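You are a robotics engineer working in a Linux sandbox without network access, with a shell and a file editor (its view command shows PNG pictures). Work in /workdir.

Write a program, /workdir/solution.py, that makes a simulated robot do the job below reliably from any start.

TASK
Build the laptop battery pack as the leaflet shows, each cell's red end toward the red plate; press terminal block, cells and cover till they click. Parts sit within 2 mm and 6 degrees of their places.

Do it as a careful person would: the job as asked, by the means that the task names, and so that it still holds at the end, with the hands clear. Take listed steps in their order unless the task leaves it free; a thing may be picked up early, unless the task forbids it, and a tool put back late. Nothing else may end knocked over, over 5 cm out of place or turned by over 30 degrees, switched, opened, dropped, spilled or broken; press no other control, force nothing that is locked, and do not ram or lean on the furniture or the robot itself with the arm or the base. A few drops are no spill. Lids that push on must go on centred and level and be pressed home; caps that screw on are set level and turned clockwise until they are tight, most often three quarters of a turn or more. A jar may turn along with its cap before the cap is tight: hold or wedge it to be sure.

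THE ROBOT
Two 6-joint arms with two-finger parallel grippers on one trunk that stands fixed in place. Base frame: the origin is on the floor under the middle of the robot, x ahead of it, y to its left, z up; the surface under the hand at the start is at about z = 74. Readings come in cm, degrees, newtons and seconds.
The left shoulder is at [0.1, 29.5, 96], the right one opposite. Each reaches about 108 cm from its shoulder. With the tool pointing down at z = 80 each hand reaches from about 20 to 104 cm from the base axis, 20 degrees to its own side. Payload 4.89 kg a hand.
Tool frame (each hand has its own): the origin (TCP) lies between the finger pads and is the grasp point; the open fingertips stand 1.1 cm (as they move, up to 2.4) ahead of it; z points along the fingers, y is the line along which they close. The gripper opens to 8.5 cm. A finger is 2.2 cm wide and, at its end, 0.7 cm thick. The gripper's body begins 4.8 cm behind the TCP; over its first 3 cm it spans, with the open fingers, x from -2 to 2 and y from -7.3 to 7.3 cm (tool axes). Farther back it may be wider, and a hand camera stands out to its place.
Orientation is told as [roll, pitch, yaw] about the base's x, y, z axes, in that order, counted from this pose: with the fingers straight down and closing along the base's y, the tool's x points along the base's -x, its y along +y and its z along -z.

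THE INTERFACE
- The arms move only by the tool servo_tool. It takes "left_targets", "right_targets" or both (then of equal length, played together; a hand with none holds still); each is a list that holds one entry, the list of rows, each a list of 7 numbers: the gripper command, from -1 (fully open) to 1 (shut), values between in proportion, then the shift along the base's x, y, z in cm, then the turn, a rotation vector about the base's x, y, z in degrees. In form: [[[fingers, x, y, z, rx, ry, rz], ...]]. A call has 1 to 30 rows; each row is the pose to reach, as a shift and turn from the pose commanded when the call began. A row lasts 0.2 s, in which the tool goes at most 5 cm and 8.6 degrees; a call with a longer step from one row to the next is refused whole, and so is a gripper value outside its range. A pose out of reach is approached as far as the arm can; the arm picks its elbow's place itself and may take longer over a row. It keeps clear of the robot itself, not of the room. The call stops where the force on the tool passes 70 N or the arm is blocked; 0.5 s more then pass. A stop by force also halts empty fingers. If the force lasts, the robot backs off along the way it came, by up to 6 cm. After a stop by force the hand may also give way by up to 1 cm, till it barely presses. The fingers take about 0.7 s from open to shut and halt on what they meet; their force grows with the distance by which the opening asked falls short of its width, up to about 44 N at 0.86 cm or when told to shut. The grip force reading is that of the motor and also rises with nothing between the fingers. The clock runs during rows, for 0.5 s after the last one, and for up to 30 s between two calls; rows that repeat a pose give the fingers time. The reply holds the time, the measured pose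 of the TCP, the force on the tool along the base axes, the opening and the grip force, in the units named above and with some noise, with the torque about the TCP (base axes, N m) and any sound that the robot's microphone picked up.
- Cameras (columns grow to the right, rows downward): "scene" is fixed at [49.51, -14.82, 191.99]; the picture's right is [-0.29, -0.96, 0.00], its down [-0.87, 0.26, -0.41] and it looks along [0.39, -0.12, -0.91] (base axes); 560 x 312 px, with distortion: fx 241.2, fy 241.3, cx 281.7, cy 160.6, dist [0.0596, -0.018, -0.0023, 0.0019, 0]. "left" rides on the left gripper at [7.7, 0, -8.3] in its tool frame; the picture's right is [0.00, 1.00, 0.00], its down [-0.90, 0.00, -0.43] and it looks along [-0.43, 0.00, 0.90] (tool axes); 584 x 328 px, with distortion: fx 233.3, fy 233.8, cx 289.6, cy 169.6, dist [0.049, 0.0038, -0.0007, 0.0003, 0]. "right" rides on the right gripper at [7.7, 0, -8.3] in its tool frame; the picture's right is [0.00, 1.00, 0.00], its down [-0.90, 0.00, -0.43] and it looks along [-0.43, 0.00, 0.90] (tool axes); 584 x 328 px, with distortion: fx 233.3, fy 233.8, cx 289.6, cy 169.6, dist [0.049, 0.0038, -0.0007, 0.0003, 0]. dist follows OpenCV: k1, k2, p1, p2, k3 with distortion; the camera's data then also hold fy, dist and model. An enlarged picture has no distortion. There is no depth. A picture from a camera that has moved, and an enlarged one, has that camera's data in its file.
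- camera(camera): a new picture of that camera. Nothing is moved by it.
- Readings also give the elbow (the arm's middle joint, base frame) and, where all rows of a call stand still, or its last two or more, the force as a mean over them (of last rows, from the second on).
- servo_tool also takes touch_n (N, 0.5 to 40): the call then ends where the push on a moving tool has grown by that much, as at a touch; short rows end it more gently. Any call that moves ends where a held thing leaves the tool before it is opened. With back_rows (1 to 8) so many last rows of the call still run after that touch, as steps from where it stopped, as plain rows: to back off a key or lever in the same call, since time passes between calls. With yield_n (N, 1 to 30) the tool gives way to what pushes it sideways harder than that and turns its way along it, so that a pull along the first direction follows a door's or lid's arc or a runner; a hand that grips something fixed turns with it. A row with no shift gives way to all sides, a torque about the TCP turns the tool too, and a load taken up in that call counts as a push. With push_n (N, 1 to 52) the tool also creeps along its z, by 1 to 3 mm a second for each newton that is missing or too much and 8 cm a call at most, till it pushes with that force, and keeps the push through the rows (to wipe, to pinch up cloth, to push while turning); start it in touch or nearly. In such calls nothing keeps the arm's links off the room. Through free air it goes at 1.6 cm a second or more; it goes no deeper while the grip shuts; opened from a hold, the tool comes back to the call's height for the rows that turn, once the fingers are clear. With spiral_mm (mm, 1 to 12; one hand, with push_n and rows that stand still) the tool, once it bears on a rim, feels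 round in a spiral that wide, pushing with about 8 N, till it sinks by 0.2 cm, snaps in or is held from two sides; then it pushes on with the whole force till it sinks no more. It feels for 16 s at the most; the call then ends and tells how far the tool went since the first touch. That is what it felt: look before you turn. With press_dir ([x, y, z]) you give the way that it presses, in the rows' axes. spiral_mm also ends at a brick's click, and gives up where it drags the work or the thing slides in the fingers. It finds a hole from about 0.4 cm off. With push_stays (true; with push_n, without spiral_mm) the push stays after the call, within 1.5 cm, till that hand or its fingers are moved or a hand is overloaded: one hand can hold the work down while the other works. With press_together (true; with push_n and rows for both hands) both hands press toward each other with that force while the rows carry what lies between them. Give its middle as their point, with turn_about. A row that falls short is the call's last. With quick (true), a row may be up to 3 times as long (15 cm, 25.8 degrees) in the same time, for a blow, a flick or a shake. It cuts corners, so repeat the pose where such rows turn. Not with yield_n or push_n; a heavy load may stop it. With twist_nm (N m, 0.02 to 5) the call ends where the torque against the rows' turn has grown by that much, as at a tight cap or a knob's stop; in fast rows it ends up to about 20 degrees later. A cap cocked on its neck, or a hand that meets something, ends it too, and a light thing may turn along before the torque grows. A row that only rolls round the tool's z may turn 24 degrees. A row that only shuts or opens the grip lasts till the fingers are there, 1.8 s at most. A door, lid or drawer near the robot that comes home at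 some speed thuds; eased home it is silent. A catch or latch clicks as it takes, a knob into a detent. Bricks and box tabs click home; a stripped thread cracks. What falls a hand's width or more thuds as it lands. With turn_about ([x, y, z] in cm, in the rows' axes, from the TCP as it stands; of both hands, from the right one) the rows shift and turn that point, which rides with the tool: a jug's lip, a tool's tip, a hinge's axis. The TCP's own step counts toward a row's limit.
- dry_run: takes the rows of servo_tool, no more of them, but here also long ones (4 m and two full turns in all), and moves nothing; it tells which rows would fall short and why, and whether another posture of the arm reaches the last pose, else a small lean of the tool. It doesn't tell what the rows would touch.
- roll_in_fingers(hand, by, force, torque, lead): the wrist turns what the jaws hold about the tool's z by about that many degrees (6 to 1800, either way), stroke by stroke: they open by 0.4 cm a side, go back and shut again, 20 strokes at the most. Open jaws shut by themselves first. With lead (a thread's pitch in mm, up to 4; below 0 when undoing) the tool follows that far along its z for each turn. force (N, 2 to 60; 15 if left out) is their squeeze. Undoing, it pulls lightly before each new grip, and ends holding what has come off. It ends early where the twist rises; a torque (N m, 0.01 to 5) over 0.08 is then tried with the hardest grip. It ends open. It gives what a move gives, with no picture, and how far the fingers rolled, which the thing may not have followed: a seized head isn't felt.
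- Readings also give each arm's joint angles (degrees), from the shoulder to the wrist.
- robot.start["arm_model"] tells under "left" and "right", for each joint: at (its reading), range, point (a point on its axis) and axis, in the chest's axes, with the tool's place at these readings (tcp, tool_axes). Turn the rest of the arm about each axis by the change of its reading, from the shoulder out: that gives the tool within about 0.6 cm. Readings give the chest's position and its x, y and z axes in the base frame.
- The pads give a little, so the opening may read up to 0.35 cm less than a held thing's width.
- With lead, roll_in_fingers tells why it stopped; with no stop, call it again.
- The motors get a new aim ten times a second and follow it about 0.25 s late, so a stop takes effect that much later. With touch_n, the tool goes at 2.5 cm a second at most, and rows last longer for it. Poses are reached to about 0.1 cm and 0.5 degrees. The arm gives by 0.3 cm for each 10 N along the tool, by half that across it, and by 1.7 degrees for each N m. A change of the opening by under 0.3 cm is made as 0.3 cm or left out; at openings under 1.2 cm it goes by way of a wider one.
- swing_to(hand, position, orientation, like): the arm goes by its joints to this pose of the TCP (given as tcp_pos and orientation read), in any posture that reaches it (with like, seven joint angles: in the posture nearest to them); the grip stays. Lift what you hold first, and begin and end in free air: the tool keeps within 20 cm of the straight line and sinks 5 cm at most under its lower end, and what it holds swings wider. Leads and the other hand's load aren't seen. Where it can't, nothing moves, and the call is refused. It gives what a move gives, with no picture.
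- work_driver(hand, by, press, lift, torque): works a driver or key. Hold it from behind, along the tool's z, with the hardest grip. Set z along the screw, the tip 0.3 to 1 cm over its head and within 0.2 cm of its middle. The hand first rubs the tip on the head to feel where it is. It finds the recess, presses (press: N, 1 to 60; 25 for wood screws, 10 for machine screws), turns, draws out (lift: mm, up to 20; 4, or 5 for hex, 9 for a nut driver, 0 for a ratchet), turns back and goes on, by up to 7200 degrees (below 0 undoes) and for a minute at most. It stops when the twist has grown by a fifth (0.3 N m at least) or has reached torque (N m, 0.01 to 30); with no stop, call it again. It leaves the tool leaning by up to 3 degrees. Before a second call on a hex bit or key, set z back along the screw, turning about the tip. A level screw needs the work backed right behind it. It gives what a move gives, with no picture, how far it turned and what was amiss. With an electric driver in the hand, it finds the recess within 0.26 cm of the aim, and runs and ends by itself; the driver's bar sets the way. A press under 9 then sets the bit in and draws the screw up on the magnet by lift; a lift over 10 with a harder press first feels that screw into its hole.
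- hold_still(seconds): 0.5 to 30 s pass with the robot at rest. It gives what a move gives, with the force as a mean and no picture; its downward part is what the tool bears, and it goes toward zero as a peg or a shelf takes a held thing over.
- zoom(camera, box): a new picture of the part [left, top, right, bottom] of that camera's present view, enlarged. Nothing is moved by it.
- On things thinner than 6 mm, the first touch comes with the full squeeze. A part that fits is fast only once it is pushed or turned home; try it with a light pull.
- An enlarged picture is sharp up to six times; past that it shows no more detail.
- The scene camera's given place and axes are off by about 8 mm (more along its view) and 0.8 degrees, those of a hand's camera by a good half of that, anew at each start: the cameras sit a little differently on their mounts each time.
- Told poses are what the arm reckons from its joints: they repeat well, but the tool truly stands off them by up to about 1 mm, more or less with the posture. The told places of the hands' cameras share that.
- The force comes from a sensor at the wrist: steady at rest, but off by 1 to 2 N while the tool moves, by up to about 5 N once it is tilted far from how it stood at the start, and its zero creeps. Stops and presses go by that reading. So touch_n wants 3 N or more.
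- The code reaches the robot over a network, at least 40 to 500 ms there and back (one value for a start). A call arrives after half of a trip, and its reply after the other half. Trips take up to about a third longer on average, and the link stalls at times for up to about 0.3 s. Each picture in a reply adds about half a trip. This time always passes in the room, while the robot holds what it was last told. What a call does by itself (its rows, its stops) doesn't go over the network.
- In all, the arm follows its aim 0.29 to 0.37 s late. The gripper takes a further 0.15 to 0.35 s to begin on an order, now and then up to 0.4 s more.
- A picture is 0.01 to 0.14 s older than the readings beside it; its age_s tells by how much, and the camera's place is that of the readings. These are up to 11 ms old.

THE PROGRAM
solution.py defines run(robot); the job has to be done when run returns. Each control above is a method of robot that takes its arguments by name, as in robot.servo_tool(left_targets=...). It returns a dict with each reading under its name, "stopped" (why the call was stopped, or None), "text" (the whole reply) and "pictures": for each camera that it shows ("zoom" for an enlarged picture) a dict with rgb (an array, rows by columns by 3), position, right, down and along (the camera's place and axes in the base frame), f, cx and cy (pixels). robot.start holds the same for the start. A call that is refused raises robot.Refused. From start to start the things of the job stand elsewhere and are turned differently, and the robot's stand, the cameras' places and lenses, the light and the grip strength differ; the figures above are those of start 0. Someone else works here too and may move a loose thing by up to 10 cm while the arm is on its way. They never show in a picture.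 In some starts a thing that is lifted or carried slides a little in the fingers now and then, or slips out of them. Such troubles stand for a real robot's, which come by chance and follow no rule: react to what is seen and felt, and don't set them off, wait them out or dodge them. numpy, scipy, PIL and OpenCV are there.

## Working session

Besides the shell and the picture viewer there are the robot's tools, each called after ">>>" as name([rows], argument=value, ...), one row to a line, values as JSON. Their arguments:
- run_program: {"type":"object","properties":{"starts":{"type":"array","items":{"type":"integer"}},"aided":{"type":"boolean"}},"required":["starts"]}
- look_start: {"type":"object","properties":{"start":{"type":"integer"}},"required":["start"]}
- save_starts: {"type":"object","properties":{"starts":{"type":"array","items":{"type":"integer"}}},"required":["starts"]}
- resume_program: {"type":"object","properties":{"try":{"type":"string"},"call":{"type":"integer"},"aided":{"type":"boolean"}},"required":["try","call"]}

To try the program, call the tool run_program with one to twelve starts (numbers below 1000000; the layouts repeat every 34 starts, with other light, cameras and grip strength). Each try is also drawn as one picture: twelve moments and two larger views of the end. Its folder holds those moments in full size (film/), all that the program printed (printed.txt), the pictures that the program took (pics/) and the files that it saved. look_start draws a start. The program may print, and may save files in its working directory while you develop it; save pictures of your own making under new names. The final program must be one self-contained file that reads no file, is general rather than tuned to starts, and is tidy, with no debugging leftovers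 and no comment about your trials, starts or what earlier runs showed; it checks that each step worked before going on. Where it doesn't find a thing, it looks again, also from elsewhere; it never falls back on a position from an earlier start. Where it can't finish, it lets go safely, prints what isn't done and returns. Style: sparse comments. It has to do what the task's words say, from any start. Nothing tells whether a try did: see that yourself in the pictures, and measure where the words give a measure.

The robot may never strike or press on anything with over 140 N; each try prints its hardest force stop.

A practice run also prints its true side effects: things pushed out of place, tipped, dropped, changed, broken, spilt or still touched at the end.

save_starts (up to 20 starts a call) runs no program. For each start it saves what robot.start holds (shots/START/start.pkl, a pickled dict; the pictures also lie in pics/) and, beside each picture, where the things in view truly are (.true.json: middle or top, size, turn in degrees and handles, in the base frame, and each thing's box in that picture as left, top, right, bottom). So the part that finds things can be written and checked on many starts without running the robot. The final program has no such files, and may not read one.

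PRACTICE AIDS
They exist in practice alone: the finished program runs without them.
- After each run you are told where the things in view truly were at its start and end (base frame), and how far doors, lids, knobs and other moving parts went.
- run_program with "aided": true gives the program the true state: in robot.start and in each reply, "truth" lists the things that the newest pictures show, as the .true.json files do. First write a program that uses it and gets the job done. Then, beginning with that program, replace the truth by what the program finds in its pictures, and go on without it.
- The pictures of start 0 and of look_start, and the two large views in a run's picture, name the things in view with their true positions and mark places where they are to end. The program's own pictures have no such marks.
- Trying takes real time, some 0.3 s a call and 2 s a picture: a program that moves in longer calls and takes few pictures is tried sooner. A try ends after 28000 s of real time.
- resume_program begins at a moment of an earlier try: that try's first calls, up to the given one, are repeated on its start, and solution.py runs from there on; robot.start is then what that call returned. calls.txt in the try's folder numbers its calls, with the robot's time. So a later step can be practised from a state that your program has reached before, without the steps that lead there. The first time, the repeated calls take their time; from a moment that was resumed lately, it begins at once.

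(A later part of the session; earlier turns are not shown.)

View /tmp/m.png

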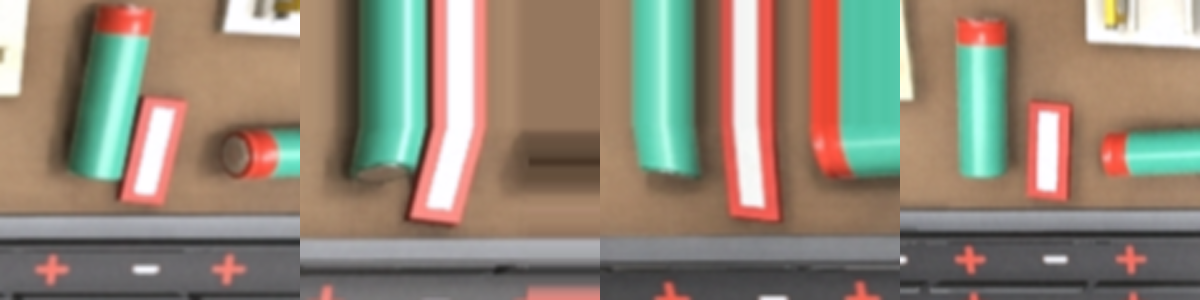

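```bash
cd /workdir && wc -l dev/p1_core.py dev/p2_see.py dev/p3_work.py && cat dev/build.sh && cat dev/p3_work.py | sed -n 1,420p
```

```text
  494 dev/p1_core.py
  406 dev/p2_see.py
  753 dev/p3_work.py
 1653 total
#!/bin/sh
cd /workdir
if [ "$1" = final ]; then cat dev/p1_core.py dev/p2_see.py dev/p3_work.py > solution.py
else cat dev/p1_core.py dev/p2_see.py dev/p3_work.py dev/dbg.py $1 > solution.py; fi
python3 -c "import solution" && python3 -m pyflakes solution.py 2>/dev/null; wc -l solution.py


# ---------------------------------------------------------------- choosing a hold

BITE = {CELL: 1.16, COVER: 0.95, BLOCK: 0.45}
AXES = np.r_[np.eye(3), -np.eye(3)]


class Hold:
    """A way to take a part, in the part's own frame. The z of face is the side that is to be up afterwards,
    its y the line of the jaws. use: "fit" it, "stand" it on edge with the other hand, "roll" it over
    or set it "aside"."""

    def __init__(self, grip, face, width, slack, use):
        self.grip, self.face, self.width, self.use = grip, face, width, use
        self.opening = max(width + slack, 1.25)

    def centred(self, held):
        """The part's pose in the grip frame once the jaws have centred and squared it."""
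        return Pose(held.p * (1, 0, 1), turned(swing(held.R @ self.face.R[:, 1], (0, 1, 0))) @ held.R)


def holds(part, pose):
    """Yields (effort, hold) for the ways to take a part that lies so."""
    for up, across, slack in product(AXES, AXES, (1.4, 0.6)):
        if (pose.R @ up)[2] < 0.55 or up @ across:
            continue
        face = Pose((0, 0, 0), np.c_[np.cross(across, up), across, up])
        length, width, height = 2 * np.abs(face.R.T @ part.half)
        if width > 7:
            continue
        tips, tight = at(z=tip_depth(width)), 0.5 * (slack < 1)
        proper = up[2] > 0 and across[0 if part is BLOCK else 1] != 0
        shifts = np.array([0, -0.5, 0.5, -1, 1, -1.7, 1.7][:7 if part is CELL else 5]) * max(0.5, length * 0.17)
        if height < 0.5:
            shifts = np.r_[shifts, 0.6 - length / 2, length / 2 - 0.6]
        rolls = (0, -3, 3, -6, 6) if part is COVER else (0,)
        for shift, lean, roll in product(shifts, (0, -10, 10, -25, 25, -38, 38), rolls):
            bite = min(BITE.get(part, 0.7), height - 0.05) - 1.1 * abs(np.sin(np.radians(lean)))
            grip = face @ at(shift, 0, height / 2 - bite, 0, lean, roll) @ tips
            use = "aside"
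            if proper and abs(lean) <= 10 and (part is not BLOCK or shift == lean == 0):
                use = "fit"
            elif height < 0.5 and across[2] and lean == 0 and length / 2 - shift > 2.6:
                use = "stand"
            effort = 6 * (1 - up[2]) + 6 * (use == "aside") + 0.3 * abs(shift) + 0.06 * abs(lean) + 0.4 * abs(roll)
            yield effort + tight + 0.05 * (pose @ grip).tilt, Hold(grip, face, width, slack, use)
        if height < 0.5:
            # A corner of the fingertips reaches down between ribs.
            grip = face @ at(0, 0, 0.05 - height / 2, 0, 40) @ at(-1.1) @ tips
            yield 15.5 + tight, Hold(grip, face, width, slack, "aside")
        if part is BLOCK:
            # Taken with the hand leaning one way and set down leaning the other, it rolls onto its next side.
            for lean in (55, -35):
                side, (sine, cosine) = np.sign(lean), np.abs(at(yaw=lean).R[1, :2])
                x, z = max(1.1 * cosine + 0.1, length - 0.75), max(1.1 * sine + 0.1, height - 0.75)
                grip = face @ at(side * (x - length / 2), 0, z - height / 2, 0, lean) @ tips
                after = face @ at(pitch=90 * side)
                yield 6 * (1 - after.R[2, 2]) + 7.5 + tight, Hold(grip, after, width, slack, "roll")


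def surface(part):
    """Points all over a part and along a cell's axis, in its own frame."""
    if part is CELL:
        ring = [(0, 0)] + [(CELL_RADIUS * np.cos(a), CELL_RADIUS * np.sin(a))
                           for a in np.radians(np.arange(0, 360, 20))]
        return np.array([(x, y, z) for x in np.linspace(-1, 1, 18) * part.half[0] for y, z in ring])
    points = np.array(list(product(*(np.linspace(-h, h, int(h / 0.2) + 2) for h in part.half))))
    return points[(np.abs(points) > part.half - 1e-6).any(1)]


def shell_surface():
    along, across = np.arange(-11.3, 13.4, 0.35), np.arange(-2.25, 3.3, 0.35)
    return np.array([(x, y, 0) for x in np.arange(-12.5, 14.6, 0.5) for y in np.arange(-3.2, 4.3, 0.5)]
                    + [(x, y, RIB_TOP) for x in along for y in (-2.25, 0, 2.25, 3.2) if x < 10.3 or y not in (0, 2.25)]
                    + [(x, y, RIB_TOP) for x in (-11.3, 13.3) for y in across
                       if x < 0 or abs(y - SHELL_MIDDLE[1]) > 1.4]
                    + [(x, y, RIB_TOP) for x in along[along > 12] for y in (-0.95, 1.9)]
                    + [(x, y, 1.5) for x in (-11.0, 13.0) for y in (-1.9, 2.85)])


def resemblance(grip, other):
    """How likely a grip is to fail where the other one did."""
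    same_line = abs(grip.R[:, 1] @ other.R[:, 1]) > 0.9 and grip.R[:, 2] @ other.R[:, 2] > 0.88
    return 0.5 * grip.near(other, 0.3, 5) + 0.5 * same_line * np.exp(-np.sum((grip.p - other.p) ** 2) / 6)


def finger_corners(opening):
    boxes = [(low + high) / 2 + corners(1, 1, -1, 1) * (high - low) / 2 for low, high in finger_boxes(opening)]
    return np.concatenate([box * (1, side, 1) for box in boxes for side in (-1, 1)])


def room_for(grip, openings, cloud):
    """How near the fingers come to these points; below 0 where they would be in the way."""
    q = grip.inv() @ cloud
    q[:, 1] = np.abs(q[:, 1])
    room = 1.0
    for low, high in (box for opening in openings for box in finger_boxes(opening)):
        room = np.maximum(low - q, q - high).max(1).min(initial=room)
    return room


# ---------------------------------------------------------------- the job

STEPS = [(RED, at(10.5, 0.05, 0.85, 90)), (BLUE, at(-10.5, 0.05, 0.85, 90)),
         (LINK, at(3.5, 0.05, 0.85, 90)), (LINK, at(-3.5, 0.05, 0.85, 90)),
         (BOARD, at(0, CHANNEL_Y, 0.85)), (BLOCK, at(12.75, 0.475, 0.75, 90)),
         *((CELL, at(bay * PLATE_PITCH, row * ROW_Y, 0.92)) for row in (1, -1) for bay in (-1, 0, 1)),
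         (COVER, at(*SHELL_MIDDLE, 1.45))]
PARTS = (COVER, CELL, RED, BLUE, LINK, BOARD, BLOCK)
CLICKING = (BLOCK, CELL, COVER)
CARRY_HEIGHT = 3.3
FULL_DEPTH = -0.07
TURNING_ROOM = ((-22, -14), (28, 6))
MAP_SCALE = 4
PARKED = at(40, 38, 112)
ARM_LEEWAY = 2.0
HAND_POINTS = [(-8, 0, 9), (0, -4.5, 6), (0, 4.5, 6), (0, 0, 1)]


class Missed(Exception):
    """A try that did not work out; it can be made again."""


class Blocked(Missed):
    """The part would not go into its seat."""


class Unseated(Missed):
    """The part was let go at its seat but does not sit in it."""


def alike(part, pose):
    """The poses in which a part is as good as in this one."""
    return [pose] if part in CLICKING else [pose, pose @ at(yaw=180)]


def follow_marks(view, shell):
    """The shell's pose, brought up to date by those of its marks that the view shows."""
    rows, misses = [np.diag([0.2, 0.2, 3.0])], [np.zeros(3)]
    for point, ray in read_marks(view, shell):
        eye, way = shell.inv() @ view.camera.p, shell.R.T @ view.camera.R @ (*ray, 1)
        rows.append([[1, 0, -point[1]], [0, 1, point[0]]])
        misses.append((eye - way * eye[2] / way[2] - point)[:2])
    x, y, turn = np.linalg.lstsq(np.concatenate(rows), np.concatenate(misses), rcond=None)[0]
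    return shell @ at(x, y, 0, np.degrees(turn))


def in_hand(part, held, view):
    """The held part's pose in the grip frame, after whatever sliding the view shows."""
    grip, views = view.grip, [view.unmasked()]
    firm, share = track(part, grip @ held, views, (0.01, 0.05, 0.01, 0.1, 0.1, 0.3), (0.25, 0.12), grip.R)
    slid, better = track(part, firm, views, (0.15, 0.002, 0.2, 0.1, 6, 0.05), (0.4, 0.25, 0.12), grip.R)
    return grip.inv() @ (slid if better > share + 0.12 else firm)


def lies_in(part, pose, seat):
    """Whether a part lies so near its seat that it needs no more than a press."""
    if part not in CLICKING:
        return any(pose.near(way, 0.17, 5) for way in alike(part, seat))
    off = seat.inv() @ pose
    return np.hypot(*off.p[:2]) < 0.3 and off.p[2] < 0.6 and np.linalg.norm(seat.turn_to(pose)) < 6


class Builder:
    def __init__(self, robot):
        self.hand, self.helper = Hand(robot, "right"), Hand(robot, "left")
        self.shell = self.points = self.clutter = self.load = self.before = None
        self.leads = {part: [] for part in PARTS}
        self.done, self.landed, self.bad_grips = [], [], []
        self.unseated = self.bumps = 0

    @property
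    def bench_z(self):
        return self.shell.p[2] - FLOOR

    def inward(self, pose):
        """The pose, drawn in to where the hand can turn without its camera meeting anything."""
        x, y, z = self.shell.inv() @ pose.p
        return Pose(self.shell @ (*np.clip((x, y), *TURNING_ROOM), z), pose.R)

    def clearance(self, points):
        """How far these points stay from the wall, the leaflet, the shelf and the boxes on the bench."""
        x, y, z = (self.shell.inv() @ points).T
        shelf, boxes = np.max([28.5 - x, 27 + y, z - 15.5], axis=0), np.max([28 + x, 11 - y, z - 12], axis=0)
        return np.min([57 - x, 19 + 0.7 * z - y, shelf, boxes])

    def arm_intrudes(self, grip):
        """How far the wrist or the forearm comes into the space that is kept clear round the furniture."""
        limbs = self.hand.limbs(grip)
        return max(8 - self.clearance(limbs), self.shell.p[2] + 11 - limbs[:, 2].min(), 0)

    def intrudes(self, grip):
        return max(4 - self.clearance(grip @ HAND_POINTS), self.arm_intrudes(grip))

    def sticks_out(self, grip):
        """How far the camera stands beyond the open part of the bench; much more where anything intrudes."""
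        camera = (self.shell.inv() @ self.hand.camera_at(grip).p)[:2]
        return float(np.linalg.norm(camera - np.clip(camera, (-27, -22), (44, 12))) + 12 * self.intrudes(grip))

    def go(self, *poses, hand=None, **options):
        if (hand or self.hand).move(*poses, **options):
            self.bumps += 1
            raise (Missed if self.bumps < 5 else Failed)("the hand met something on its way")

    def go_clear(self, *poses, step=4.0):
        """Goes through the poses, on the way higher up or farther out if the arm needs that to pass."""
        hand = self.hand
        for rise in (0, 4, 8, 12):
            way = [pose.raised(rise) for pose in poses] + [poses[-1]]
            path = [hand.posed(aim) for aim in hand.steps(map(hand.numbers, way), step)]
            if any(map(hand.cramped, path)):
                way = path = [hand.uncramped(pose) for pose in path]
            if max(map(self.arm_intrudes, path)) < ARM_LEEWAY:
                break
        self.go(*way, step=step)

    def travel(self, pose):
        """Empty-handed: up, across and down."""
        hand = self.hand
        start = hand.commanded
        height = max(self.bench_z + 7, min(start.p[2], pose.p[2]))
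        way = [p.raised(max(height - p.p[2], 0)) for p in (start, pose)]
        if abs(hand.numbers(pose)[5] - hand.aim[5]) > 25:
            way[1:1] = [self.inward(p) for p in way]
        self.go_clear(*way, pose)

    def lift(self, height):
        self.hand.move(self.hand.commanded @ at(z=height), step=1.5)

    def outlook(self, point, distance):
        """A pose that looks down on a point, leaning out where that is far."""
        for pitch in range(14, -31, -4):
            grip = self.hand.facing(point, 0, pitch, distance)
            if self.hand.reaches(grip, 1.6):
                break
        return grip

    def survey(self, close=False):
        """Looks the bench over; notes where it is bare and, for each kind of part, where one seems to lie."""
        hand, views = self.hand, []
        hand.aim_fingers(1.4)
        columns, rows, distance = ((-22, -4, 14, 32), (-16, -4, 9), 27) if close else ((-17, 21), (-12, 9), 37)
        if (self.shell.inv() @ hand.pose.p)[0] > 0:
            columns = columns[::-1]
        for k, x in enumerate(columns):
            for y in rows[::-1 if k % 2 else 1]:
                middle = at(*(self.shell @ (x, y, -FLOOR)))
                self.travel(self.outlook(middle @ (distance / 6, 0, 0), distance))
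                views.append(hand.look(middle @ corners(0.38 * distance, 0.65 * distance)))
        area = (self.shell @ at(6, -1.5, -FLOOR), 38, 21.5)
        rgb, self.points, seen = mosaic(views, *area, MAP_SCALE)
        shade = np.log(cv2.blur(rgb, (3, 3)) + 6)
        shade -= np.median(shade, axis=(0, 1))
        self.clutter = np.float32(~seen | (np.ptp(shade, axis=2) > 0.13) | (np.abs(shade[..., 1]) > 0.4))
        self.clutter[self.beneath(self.shell @ at(*SHELL_MIDDLE), (13.5, 3.6))] = 3.0
        for part in PARTS:
            found = spot(part, views, *area) if self.wanted(part) else []
            self.leads[part] = sorted(((self.rank(part, pose, score), pose) for score, pose in found),
                                      key=lambda lead: -lead[0])
        if self.before and not close and self.wanted(BLOCK):
            # The block hardly stands out on the stand, the cradle or the cover's label.
            self.leads[BLOCK] += [(0.5 + 0.35 * score, pose) for score, pose in changes(self.before, views, *area)
                                  if self.clutter[self.beneath(pose, 0.6)].mean() > 0.3]
        return views

    def beneath(self, pose, half):
        return (np.abs(pose.levelled().inv() @ self.points)[..., :2] < half).all(2)

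    def rank(self, part, pose, score):
        """Discounts look-alikes. One on the shell goes first, then the cell that could soonest roll off the bench."""
        x, y, _ = self.shell.inv() @ pose.p
        in_line = part is CELL and abs(pose.R[:, 0] @ self.shell.R[:, 1]) < 0.2
        if any(kind is part and np.hypot((x - seat.p[0]) / (2.5 if in_line else 1), y - seat.p[1]) < 1.0
               for kind, seat in self.done + self.landed):
            return 0.0
        on_shell = abs(x - SHELL_MIDDLE[0]) < 15.0 and abs(y - SHELL_MIDDLE[1]) < 3.6
        if part in (CELL, LINK) and on_shell:
            return 1.5 * score
        if part is CELL:
            return min(score, 0.7) - 0.002 * y
        other = COVER if part is BLOCK else CELL
        on_other = any(value > 0.65 and (np.abs(lead.inv() @ pose.p) < other.half + (0, 0, 9)).all()
                       for value, lead in self.leads[other])
        return score * (0.6 if y > 16.5 or on_other or part is BLOCK and on_shell else 1.0)

    def is_fitted(self, pose):
        """Whether a part that is in its seat already takes up this place."""
        return any((np.abs((self.shell @ seat).inv() @ pose.p) < part.half + 0.2).all()
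                   for part, seat in self.done + self.landed)

    def wanted(self, part):
        """The seats for this kind of part that are still to be filled."""
        return [seat for kind, seat in STEPS if kind is part and (kind, seat) not in self.done]

    def solid(self):
        """Points on the shell and on the parts in it."""
        return self.shell @ np.concatenate([shell_surface()]
                                           + [seat @ surface(part) for part, seat in self.done + self.landed])

    def identify(self, part, views, rough, *hints):
        seats = [self.shell @ seat for kind, seat in STEPS if kind is part]
        near = [seat for seat in seats if np.linalg.norm((seat.p - rough.p)[:2]) < 2.5]
        return recognise(part, views, rough, [*hints, *near], self.bench_z, self.solid())

    def obstacles(self, near, views):
        """Points on the shell and on the parts around this place."""
        cloud = [self.solid()]
        for part in PARTS:
            for score, pose in self.leads[part][:len(self.wanted(part))]:
                if score > 0.5 and 0.7 < np.linalg.norm((pose.p - near)[:2]) < part.half[0] + 7:
                    seen, share = track(part, pose, views, (0.5, 0.5, 0.4, 1, 3, 5)) if views else (pose, 0)
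                    cloud.append((seen if share > 0.6 else pose) @ surface(part))
        cloud = np.concatenate(cloud)
        return cloud[np.linalg.norm(cloud - near, axis=1) < 11]

    def feasible(self, pose, options):
        """Yields (effort, hold) for those holds on a part lying so that the arm can take clear of the bench."""
        hand = self.hand
        for effort, hold in options:
            grip = pose @ hold.grip
            rise = max(self.bench_z + 0.06 - (grip @ finger_corners(hold.width))[:, 2].min(), 0)
            grip = grip.raised(rise)
            hold.grip = pose.inv() @ grip
            if (rise < 0.5 and hand.camera_at(grip).p[2] > self.bench_z + 4.3
                    and all(hand.reaches(p, 0.4) and self.arm_intrudes(p) < ARM_LEEWAY
                            for p in (grip, grip @ at(z=3.5)))):
                yield effort + 4 * rise + 0.25 * self.sticks_out(grip) + 0.006 * abs(grip.yaw), hold

    def awkwardness(self, part, pose):
        """The least effort of a hold that gets a part lying so nearer to being fitted."""
        useful = (option for option in holds(part, pose) if option[1].use != "aside")
        return min((effort for effort, _ in self.feasible(pose, useful)), default=50.0)

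    def choose_hold(self, part, pose, views, stay=False):
        """The easiest hold that leaves the fingers room."""
        options = [(effort + (stay and not self.hand.pose.near(pose @ hold.grip @ at(z=3.5), 1.5, 15))
                    + 6 * sum(resemblance(pose @ hold.grip, bad) for bad in self.bad_grips), hold)
                   for effort, hold in self.feasible(pose, holds(part, pose))]
        if not options:
            raise Missed(f"the {part.name} is out of reach")
        cloud, best = self.obstacles(pose.p, views), (np.inf, None)
        for effort, hold in sorted(options, key=lambda option: option[0]):
            if effort > best[0]:
                break
            room = room_for(pose @ hold.grip, (hold.opening, hold.width), cloud)
            effort += 6 * max(0.25 - room, 0) + 10 * (room < 0)
            if effort < best[0]:
                best = (effort, hold)
        return best[1]

    def examine(self, part, pose):
        """Looks at a part from one side or two; gives the views, its pose and how well they agree."""
        hand, views, seen = self.hand, [], pose
        side = np.sign(at(yaw=pose.yaw).R[:, 1] @ (self.shell.p - pose.p)) or 1.0
        grips = [[at(*pose.p[:2], self.bench_z + 10.5, pose.yaw) @ at(0, y * side, 0, turn) @ at(2)
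                  for y in (9, -8, 16)] for turn in (0, 180)]
        first, second, spare = min(grips, key=lambda g: 0.01 * abs(g[0].yaw) + self.sticks_out(g[0]))
        hand.aim_fingers(1.4)
        for station in (first, spare if self.intrudes(second) else second):
            self.travel(hand.within_reach(station))
            views.append(hand.look(pose @ part.box(2.0), self.shell))
            seen, share = self.identify(part, views, pose, seen)
            if (share < 0.25
                    or share > 0.8 and part in CLICKING and seen.tilt < 5 and lowest(part, seen) < self.bench_z + 0.25):
                break
        return views, seen, share

    def approach(self, part, pose):
        """Gives the part's pose and a hold on it, from just above it. One that has fallen into a seat is left there."""
        hand = self.hand
        sides, pose, share = self.examine(part, pose)
        views, sure = sides, 0.68 if part is BLOCK else 0.5
        for _ in range(4):
            if part is not COVER and self.is_fitted(pose):
                break
            for seat in self.wanted(part):
                if share > sure - 0.05 and lies_in(part, pose, self.shell @ seat) and self.unseated < 2:
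                    self.landed.append((part, seat))
                    return None
            if share < sure or agreement(part, pose, views[-1:]) < 0.3:
                break
            hold = self.choose_hold(part, pose, views, stay=views != sides)
            above = pose @ hold.grip @ at(z=3.5)
            hand.aim_fingers(hold.opening)
            if views != sides and hand.pose.near(above, 1.5, 15):
                return pose, hold
            try:
                self.travel(above)
            except Missed:
                self.bad_grips.append(pose @ hold.grip)
                raise
            if not hand.pose.near(above, 1.0, 5):
                self.bad_grips.append(pose @ hold.grip)
            views = sides + [hand.look(pose @ part.box(2.0 if part is CELL else 1.2), self.shell)]
            pose, share = self.identify(part, views, pose)
        return None

    def find(self, part, seat):
        """Follows the leads to such a part, looking the bench over anew when they come to nothing."""
        tried = []
        for search, tries in (("known", 1), ("wide", 2), ("wide", 4), ("close", 6), ("close", 6)):
            if search != "known":
                self.survey(search == "close")
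            leads = self.leads[part]
            leads.sort(key=lambda lead: -lead[0] * 0.7 ** sum(np.linalg.norm(lead[1].p - place) < 2.5
                                                              for place in tried))
            for _ in range(tries):
                found = None
                if (part, seat) not in self.landed and leads and leads[0][0] > 0:
                    tried.append(leads[0][1].p)
                    found = self.approach(part, leads.pop(0)[1])
                if found or (part, seat) in self.landed:
                    return found
        raise Failed(f"the {part.name} was not found")

    def take(self, part, pose, hold):
        """Grips the part and lifts it; gives its pose in the grip frame."""
        hand, grip = self.hand, pose @ hold.grip
        flat = part not in CLICKING and abs(hold.face.R[1, 2]) > 0.5
```

```bash
cd /workdir && sed -n 420,760p dev/p3_work.py
```

```text
        flat = part not in CLICKING and abs(hold.face.R[1, 2]) > 0.5
        hand.follow_reading()
        self.go(grip @ at(z=2.0))
        if hand.touch(grip @ at(z=-0.3 * flat), 4.0, 0.3) and flat:
            hand.press(3.0)
        if hand.pose.near(grip, 0.3 + 0.1 * flat, 3):
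            if hand.grasp(hold.width, flat * (hold.width - 0.45)):
                held = hold.centred(hand.pose.inv() @ pose)
                self.load = (part, held, hold)
                if not hand.touch(hand.commanded @ at(z=1.2), 15.0, 0.4):
                    if lowest(part, pose) < self.bench_z + 0.25 and pose.tilt < 3:
                        self.clutter[self.beneath(pose, part.half[:2] + 1.0)] = 0.0
                    return held
            hand.set_opening(hold.opening)
        self.bad_grips.append(grip)
        raise Missed(f"the {part.name} was not gripped")

    def crowding(self, half_x, half_y):
        """For each point of the bench, how much stands within these distances of it."""
        return cv2.blur(self.clutter, (int(2 * half_x * MAP_SCALE) | 1, int(2 * half_y * MAP_SCALE) | 1))

    def route(self, part, start, end):
        """Where to turn and where to come in from, so that a part that slips is likely to fall on bare mat."""
        places = (self.shell.inv() @ self.points)[..., :2]
        turns = places[::4, ::4].reshape(-1, 2)
        turns = turns[(np.clip(turns, *TURNING_ROOM) == turns).all(1)]
        start_xy, end_xy = ((self.shell.inv() @ pose.p)[:2] for pose in (start, end))
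        passing, turning = (self.crowding(k * part.half[0] + 1, k * part.half[0] + 1) for k in (0.5, 0.85))

        def look_up(values, xy):
            column, row = np.moveaxis(np.round((xy - places[0, 0]) * MAP_SCALE).astype(int), -1, 0)
            return values[np.clip(row, 0, values.shape[0] - 1), np.clip(column, 0, values.shape[1] - 1)]

        def leg(a, b):
            along = a + (b - a) * np.linspace(0, 1, 25)[:, None, None]
            return (look_up(passing, along).mean(0) + 0.12) * np.linalg.norm(b - a, axis=-1) / 3.0

        rows, options = abs(wrap(end.yaw - start.yaw)) / 8 + 1, []
        for lane in (-5.5, 6.5):
            beside = np.array([end_xy[0], lane])
            cost = (leg(start_xy, turns) + rows * look_up(turning, turns)
                    + leg(turns, beside) + leg(beside[None], end_xy))
            options.append((cost.min(), turns[cost.argmin()], beside))
        return [self.shell @ (*xy, 0) for xy in min(options, key=lambda option: option[0])[1:]]

    def carry(self, part, held, goal, into_shell=False):
        """Takes the held part, just clear of everything, to above the goal."""
        start, end = (p.raised(max(self.bench_z + CARRY_HEIGHT - lowest(part, p), 0))
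                      for p in (self.hand.commanded @ held, goal))
        stops = [(self.inward(start).p, start), (self.inward(end).p, end)]
        if into_shell:
            turn, beside = (end.p, end.p) if part is COVER else self.route(part, start, end)
            stops = [(turn, start), (turn, end), (beside, end)]
        way = [start, *(Pose((*place[:2], max(start.p[2], end.p[2])), pose.R) for place, pose in stops), end]
        self.go_clear(*(self.hand.within_reach(p @ held.inv()) for p in way[:-1]), end @ held.inv(), step=3.0)
        return end

    def let_go(self, width):
        self.hand.set_opening(max(1.4, width + 0.45))
        self.lift(4.0)

    def out_of_range(self, hand, reach):
        """For each point of the bench, how far it lies outside the ring in which the arm works with ease."""
        distance = np.linalg.norm((self.points - hand.shoulder)[..., :2], axis=2)
        return np.abs(distance - np.clip(distance, 34, reach))

    def free_spot(self, half_x, half_y, effort):
        """The point that has bare mat this far around it at the least effort, and the whole effort there."""
        x, y = np.moveaxis(self.shell.inv() @ self.points, -1, 0)[:2]
        effort = (effort + 64 * half_x * half_y * self.crowding(half_x, half_y)
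                  + 3 * np.maximum(np.abs(x - 3) - 24, 0) + 3 * np.maximum(np.abs(y + 3) - 11, 0))
        return self.points[np.unravel_index(effort.argmin(), effort.shape)], effort.min()

    def set_aside(self, part, held, hold):
        """Puts the held part down on bare mat, where it can be taken properly."""
        hand = self.hand
        now = hand.commanded @ held
        distance = np.linalg.norm((self.points - now.p)[..., :2], axis=2)
        effort, ways = 0.1 * distance + 20 * (distance < 3) + self.out_of_range(hand, 80), []
        for _ in range(6):
            place, bother = self.free_spot(part.half[0] + 1.8, part.half[1] + 2.6, effort)
            effort = effort + 100 * (np.linalg.norm(self.points - place, axis=2) < 7)
            for turn in range(0, 360, 30):
                way = at(*place, self.shell.yaw + turn) @ hold.face.inv()
                way = way.raised(self.bench_z - lowest(part, way))
                if part is BLOCK or abs(way.R[:, 0] @ self.shell.R[:, 1]) < 0.3:
                    grip = way @ held.inv()
                    fails = not hand.reaches(grip.raised(4)) or self.arm_intrudes(grip @ at(z=2)) > ARM_LEEWAY
                    ways.append((bother + 300 * fails + 3 * self.sticks_out(grip) + 4 * self.awkwardness(part, way)
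                                 + 0.02 * np.linalg.norm(now.turn_to(way)), way))
        goal = min(ways, key=lambda option: option[0])[1]
        self.carry(part, held, goal)
        self.go(goal.raised(1.0) @ held.inv(), step=1.5)
        hand.touch(goal.raised(-0.6) @ held.inv())
        self.let_go(hold.width + 0.5)
        self.leads[part].insert(0, (2.0, goal))

    def stand_on_edge(self, part, held, hold):
        """The left hand takes the end of a part that lay flat and rolls it a quarter turn; the right takes it anew."""
        hand, helper, thickness = self.hand, self.helper, 2 * part.half[1]
        far = self.out_of_range(hand, 78) + self.out_of_range(helper, 90)
        place, _ = self.free_spot(3.5, 3.5, 10 * far + 0.1 * np.linalg.norm(self.points - hand.pose.p, axis=2))
        heading = np.degrees(np.arctan2(*(helper.shoulder - place)[1::-1]))
        self.carry(part, held, at(*place[:2], self.bench_z + 6, heading, -35) @ hold.face.inv())
        end = at(part.half[0] - min(0.45 * part.half[0], 2.0) + tip_depth(thickness), pitch=90)
        side = min((90, -90), key=lambda turn: (hand.pose @ held @ hold.face @ end @ at(yaw=turn) @ (-1, 0, 0))[0])
        end = end @ at(yaw=side)
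        try:
            helper.aim_fingers(1.7)
            back = hand.pose @ held @ hold.face @ end @ at(z=4)
            self.go(back @ at(z=10), back, hand=helper)
            now = hand.pose @ in_hand(part, held, hand.look(hand.pose @ held @ part.box(1.0))) @ hold.face
            if helper.touch(now @ end, 6.0, 0.5) or not helper.grasp(thickness):
                raise Missed(f"the {part.name} was not handed over")
            self.let_go(hold.width + 0.3)
            self.go(helper.commanded @ at(yaw=side), hand=helper)
            hold = Hold(at(-0.3, 0, part.half[2] - 0.7 + tip_depth(thickness)), at(), thickness, 1.4, "fit")
            hand.aim_fingers(hold.opening)
            self.go(now @ hold.grip @ at(z=2.0))
            if hand.touch(now @ hold.grip, 6.0, 0.5) or not hand.grasp(thickness):
                raise Missed(f"the {part.name} was not handed back")
            held = hold.centred(hand.pose.inv() @ now)
            self.load = (part, held, hold)
        finally:
            helper.set_opening(1.7)
            helper.move(helper.commanded @ at(z=14), PARKED)
        return held, hold

    def feel_in(self, grip, along, clear, depth):
        """Lowers the held part in small steps, shifting it where something bears it. Gives the grip that went in."""
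        for shift in (0, 0.05, -0.05, 0.11, -0.11, 0.17, -0.17, 0.24, -0.24):
            way = Pose(grip.p + shift * along, grip.R)
            free = self.hand.load_at(way.raised(clear))
            heights = np.linspace(clear - 0.25, depth, int((clear - 0.25 - depth) / 0.11) + 2)
            if all(self.hand.load_at(way.raised(height)) - free < 2.2 for height in heights):
                return way
            self.go(way.raised(clear + 0.05))
        return None

    def close_over(self, grip):
        """Lowers the held cover, jiggles it under a light push till it is over all four corner posts, and presses."""
        hand, middle, clicks = self.hand, grip.p, self.hand.clicks
        hand.touch(grip.raised(-0.3))
        for size in (1.0, 1.3, 1.6, 1.9):
            height = hand.pose.p[2] - grip.p[2]
            if height < 0.28:
                break
            if height > 0.75:
                # Its front wall stands on the plates.
                middle = middle - 0.07 * self.shell.R[:, 1]
            here = Pose((*middle[:2], hand.pose.p[2]), grip.R)
            sway = size * np.sin(np.outer(np.linspace(0, 2 * np.pi, 29)[1:], (1, 2, 0, 5))) * (0.15, 0.12, 0, 0.6)
            hand.play([hand.numbers(p) for p in (*(here @ at(*row) for row in sway), here)], push_n=6.0)
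        if hand.pose.p[2] - grip.p[2] < 0.55:
            hand.press(25.0)
        return hand.clicks > clicks or hand.pose.p[2] - grip.p[2] < 0.15

    def lower(self, part, grip):
        """Lowers the held part into its seat; whether it went in. Cells and block fit tightly."""
        hand, (along, across, _) = self.hand, self.shell.R.T
        rim = 1.7 if part is CELL else 0.9 if part is COVER else RIB_TOP
        hand.follow_reading()
        self.go(grip.raised(hand.aim[2] - grip.p[2]), grip.raised(rim + 0.6), step=1.5)
        if part is COVER:
            return self.close_over(grip)
        if part is CELL:
            depth = np.clip(self.shell.p[2] + 1.85 - (grip @ finger_corners(2 * CELL_RADIUS))[:, 2].min(), 0, 1.25)
            return self.feel_in(grip, along, rim + 0.4, depth) is not None
        if part is BLOCK:
            # First between the pocket's sides, then past its back wall; the outer sill is too low to feel.
            grip = self.feel_in(Pose(grip.p - 0.04 * along, grip.R), across, rim + 0.4, 0.6)
            grip = grip and self.feel_in(grip, along, 0.65, 0.2)
            if grip is None:
                return False
        hand.touch(grip.raised(-0.3), *((3.0, 0.15) if part is BLOCK else ()))
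        if hand.pose.p[2] - grip.p[2] > 0.3 and part is not BLOCK:
            hand.play([hand.aim] * 3, push_n=9.0, spiral_mm=3.0)
        return hand.pose.p[2] - grip.p[2] < 0.3

    def insert(self, part, seat, held, hold):
        hand = self.hand
        seat = min(alike(part, seat), key=lambda s: abs((self.shell @ s @ held.inv()).yaw))
        hover = self.carry(part, held, self.shell @ seat, into_shell=True)
        for _ in range(3):
            view = hand.look(np.r_[hand.pose @ held @ part.box(0.6), self.shell @ seat @ corners(3, 3)])
            held, self.shell = in_hand(part, held, view), follow_marks(view, self.shell)
            if self.lower(part, self.shell @ seat @ held.inv()):
                self.let_go(hold.width)
                return
            self.go(hover @ held.inv(), step=1.0)
        raise Blocked(f"the {part.name} did not go in")

    def press(self, part, seat, along, force):
        """Presses on a seated part with shut fingers; gives how far it then stands above its seat."""
        hand = self.hand
        top = (self.shell @ seat @ (along, 0, part.half[2])) + (0, 0, tip_depth(0))
        tips = min((at(*top, self.shell.yaw + turn) for turn in (0, 180)),
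                   key=lambda p: abs(wrap(p.yaw - hand.pose.yaw)))
        hand.aim_fingers(0)
        self.travel(tips.raised(2.0))
        hand.touch(tips.raised(-0.5), 4.0, 0.4)
        if hand.pose.p[2] - tips.p[2] > 0.3:
            hand.press(10.0)
        if -0.3 < hand.pose.p[2] - tips.p[2] < 0.55:
            hand.press(force)
        height = hand.pose.p[2] - tips.p[2]
        self.lift(3.0)
        return height

    def press_home(self, part, seat, clicks):
        for force in (26.0, 38.0):
            height = self.press(part, seat, 0, force)
            if not -0.4 < height < 0.05:
                raise Unseated(f"the {part.name} does not lie at its depth")
            if self.hand.clicks > clicks:
                break
        else:
            if height > FULL_DEPTH or not self.unseated:
                raise Unseated(f"the {part.name} did not click")
            print(f"No click was heard from the {part.name}, though a second look shows it in its seat at full depth.")
        if part is COVER:
            for along in (-10, 10):
                self.press(part, seat, along, 26.0)

    def sits(self, part, seat):
        """Whether a picture shows the part in its seat."""
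        hand, goal = self.hand, self.shell @ seat
        yaw = min((goal.yaw + turn for turn in ((90, 270) if part is BLOCK else (0, 180))),
                  key=lambda a: abs(wrap(a - hand.pose.yaw)))
        grip = at(*goal.p[:2], self.shell.p[2] + (18 if part is COVER else 9), yaw)
        if part not in CLICKING:
            grip = grip @ at(0, 8 if (grip.inv() @ self.shell.p)[1] > 0 else -8, 0)
        hand.aim_fingers(8.5 if part in CLICKING else 1.4)
        self.travel(grip)
        view = hand.look(np.r_[goal @ part.box(1.0), goal @ corners(4, 4)], self.shell)
        self.shell = follow_marks(view, self.shell)
        goal = self.shell @ seat
        pose, share = track(part, goal, [view], (0.1, 0.1, 0.03, 1, 0.3, 1), (0.25, 0.12))
        return share > 0.45 and pose.near(goal, 0.3, 8)

    def inspect(self):
        """Looks the pack over from above and strikes off what has left its seat; whether anything has."""
        hand, missing = self.hand, [step for step in self.done if step[0] is not BLOCK]
        hand.aim_fingers(8.5)
        for x in (0, -6, 6):
            if missing:
                self.travel(self.outlook(self.shell @ (x, 1.5, 0), 22))
                view = hand.look(self.shell @ corners(11.5, 3.5, 0, 2))
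                missing = [(part, seat) for part, seat in missing if painted(view, part, self.shell @ seat) < 0.3]
        for step in missing:
            print(f"The {step[0].name} has left its seat.")
            self.done.remove(step)
        return bool(missing)

    def unload(self):
        """Frees the hand: on bare mat if it can, else on whatever is below."""
        hand = self.hand
        try:
            if hand.holding:
                self.set_aside(*self.load)
        except (Dropped, Missed, Failed):
            if hand.holding:
                hand.empty_below = None
                hand.touch(hand.commanded.raised(self.bench_z + 2 - hand.pose.p[2]))
                self.let_go(hand.opening)
        hand.move(hand.commanded.raised(4.0), step=1.5)

    def attempt(self, part, seat, clicks):
        """One go at a step; False where the part was only set aside for a better hold."""
        found = self.find(part, seat)
        self.landed = [step for step in self.landed if step != (part, seat)]
        if found:
            pose, hold = found
            held = self.take(part, pose, hold)
            if hold.use in ("roll", "aside"):
                self.set_aside(part, held, hold)
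                return False
            if hold.use == "stand":
                held, hold = self.stand_on_edge(part, held, hold)
            self.insert(part, seat, held, hold)
        if part in CLICKING:
            self.press_home(part, seat, clicks)
        if found and not self.sits(part, seat):
            raise Unseated(f"the {part.name} is not in its seat")
        return True

    def fit(self, part, seat):
        """Does a step, unless it turns out that an earlier one has to be done again."""
        clicks, self.bad_grips, self.unseated = self.hand.clicks, [], 0
        for _ in range(18):
            try:
                if self.attempt(part, seat, clicks):
                    self.done.append((part, seat))
                    return
            except (Dropped, Missed, self.hand.robot.Refused) as trouble:
                print(str(trouble) or f"the {part.name} slipped out of the fingers", "- trying again")
                over_seat = np.linalg.norm((self.hand.pose.p - self.shell @ seat.p)[:2]) < 3
                self.unload()
                self.unseated += isinstance(trouble, Unseated)
                self.leads[part] = ([(1.0, self.shell @ seat)] if over_seat or isinstance(trouble, (Unseated, Blocked))
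                                    else [])
                if isinstance(trouble, Blocked) and self.inspect():
                    return
        raise Failed(f"the {part.name} could not be fitted")

    def build(self):
        hand = self.hand
        self.helper.move(PARKED)
        hand.move(at(*hand.aim[:2], 112))
        self.shell = calibrate(hand)
        for _ in range(2 * len(STEPS)):
            part, seat = next(step for step in STEPS if step not in self.done)
            if part is BLOCK:
                self.before = self.survey()
            if part is not COVER or not self.inspect():
                self.fit(part, seat)
            if len(self.done) == len(STEPS):
                return
        raise Failed("parts keep leaving their seats")

    def withdraw(self):
        self.unload()
        self.hand.aim_fingers(8.5)
        self.hand.move(self.hand.within_reach(self.hand.commanded.raised(12.0)))


def run(robot):
    builder = Builder(robot)
    try:
        builder.build()
        print("The battery pack is built.")
    except Exception as trouble:
        print(f"Stopped: {trouble}. Not fitted:", ", ".join(step[0].name for step in STEPS if step not in builder.done))
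    builder.withdraw()
```

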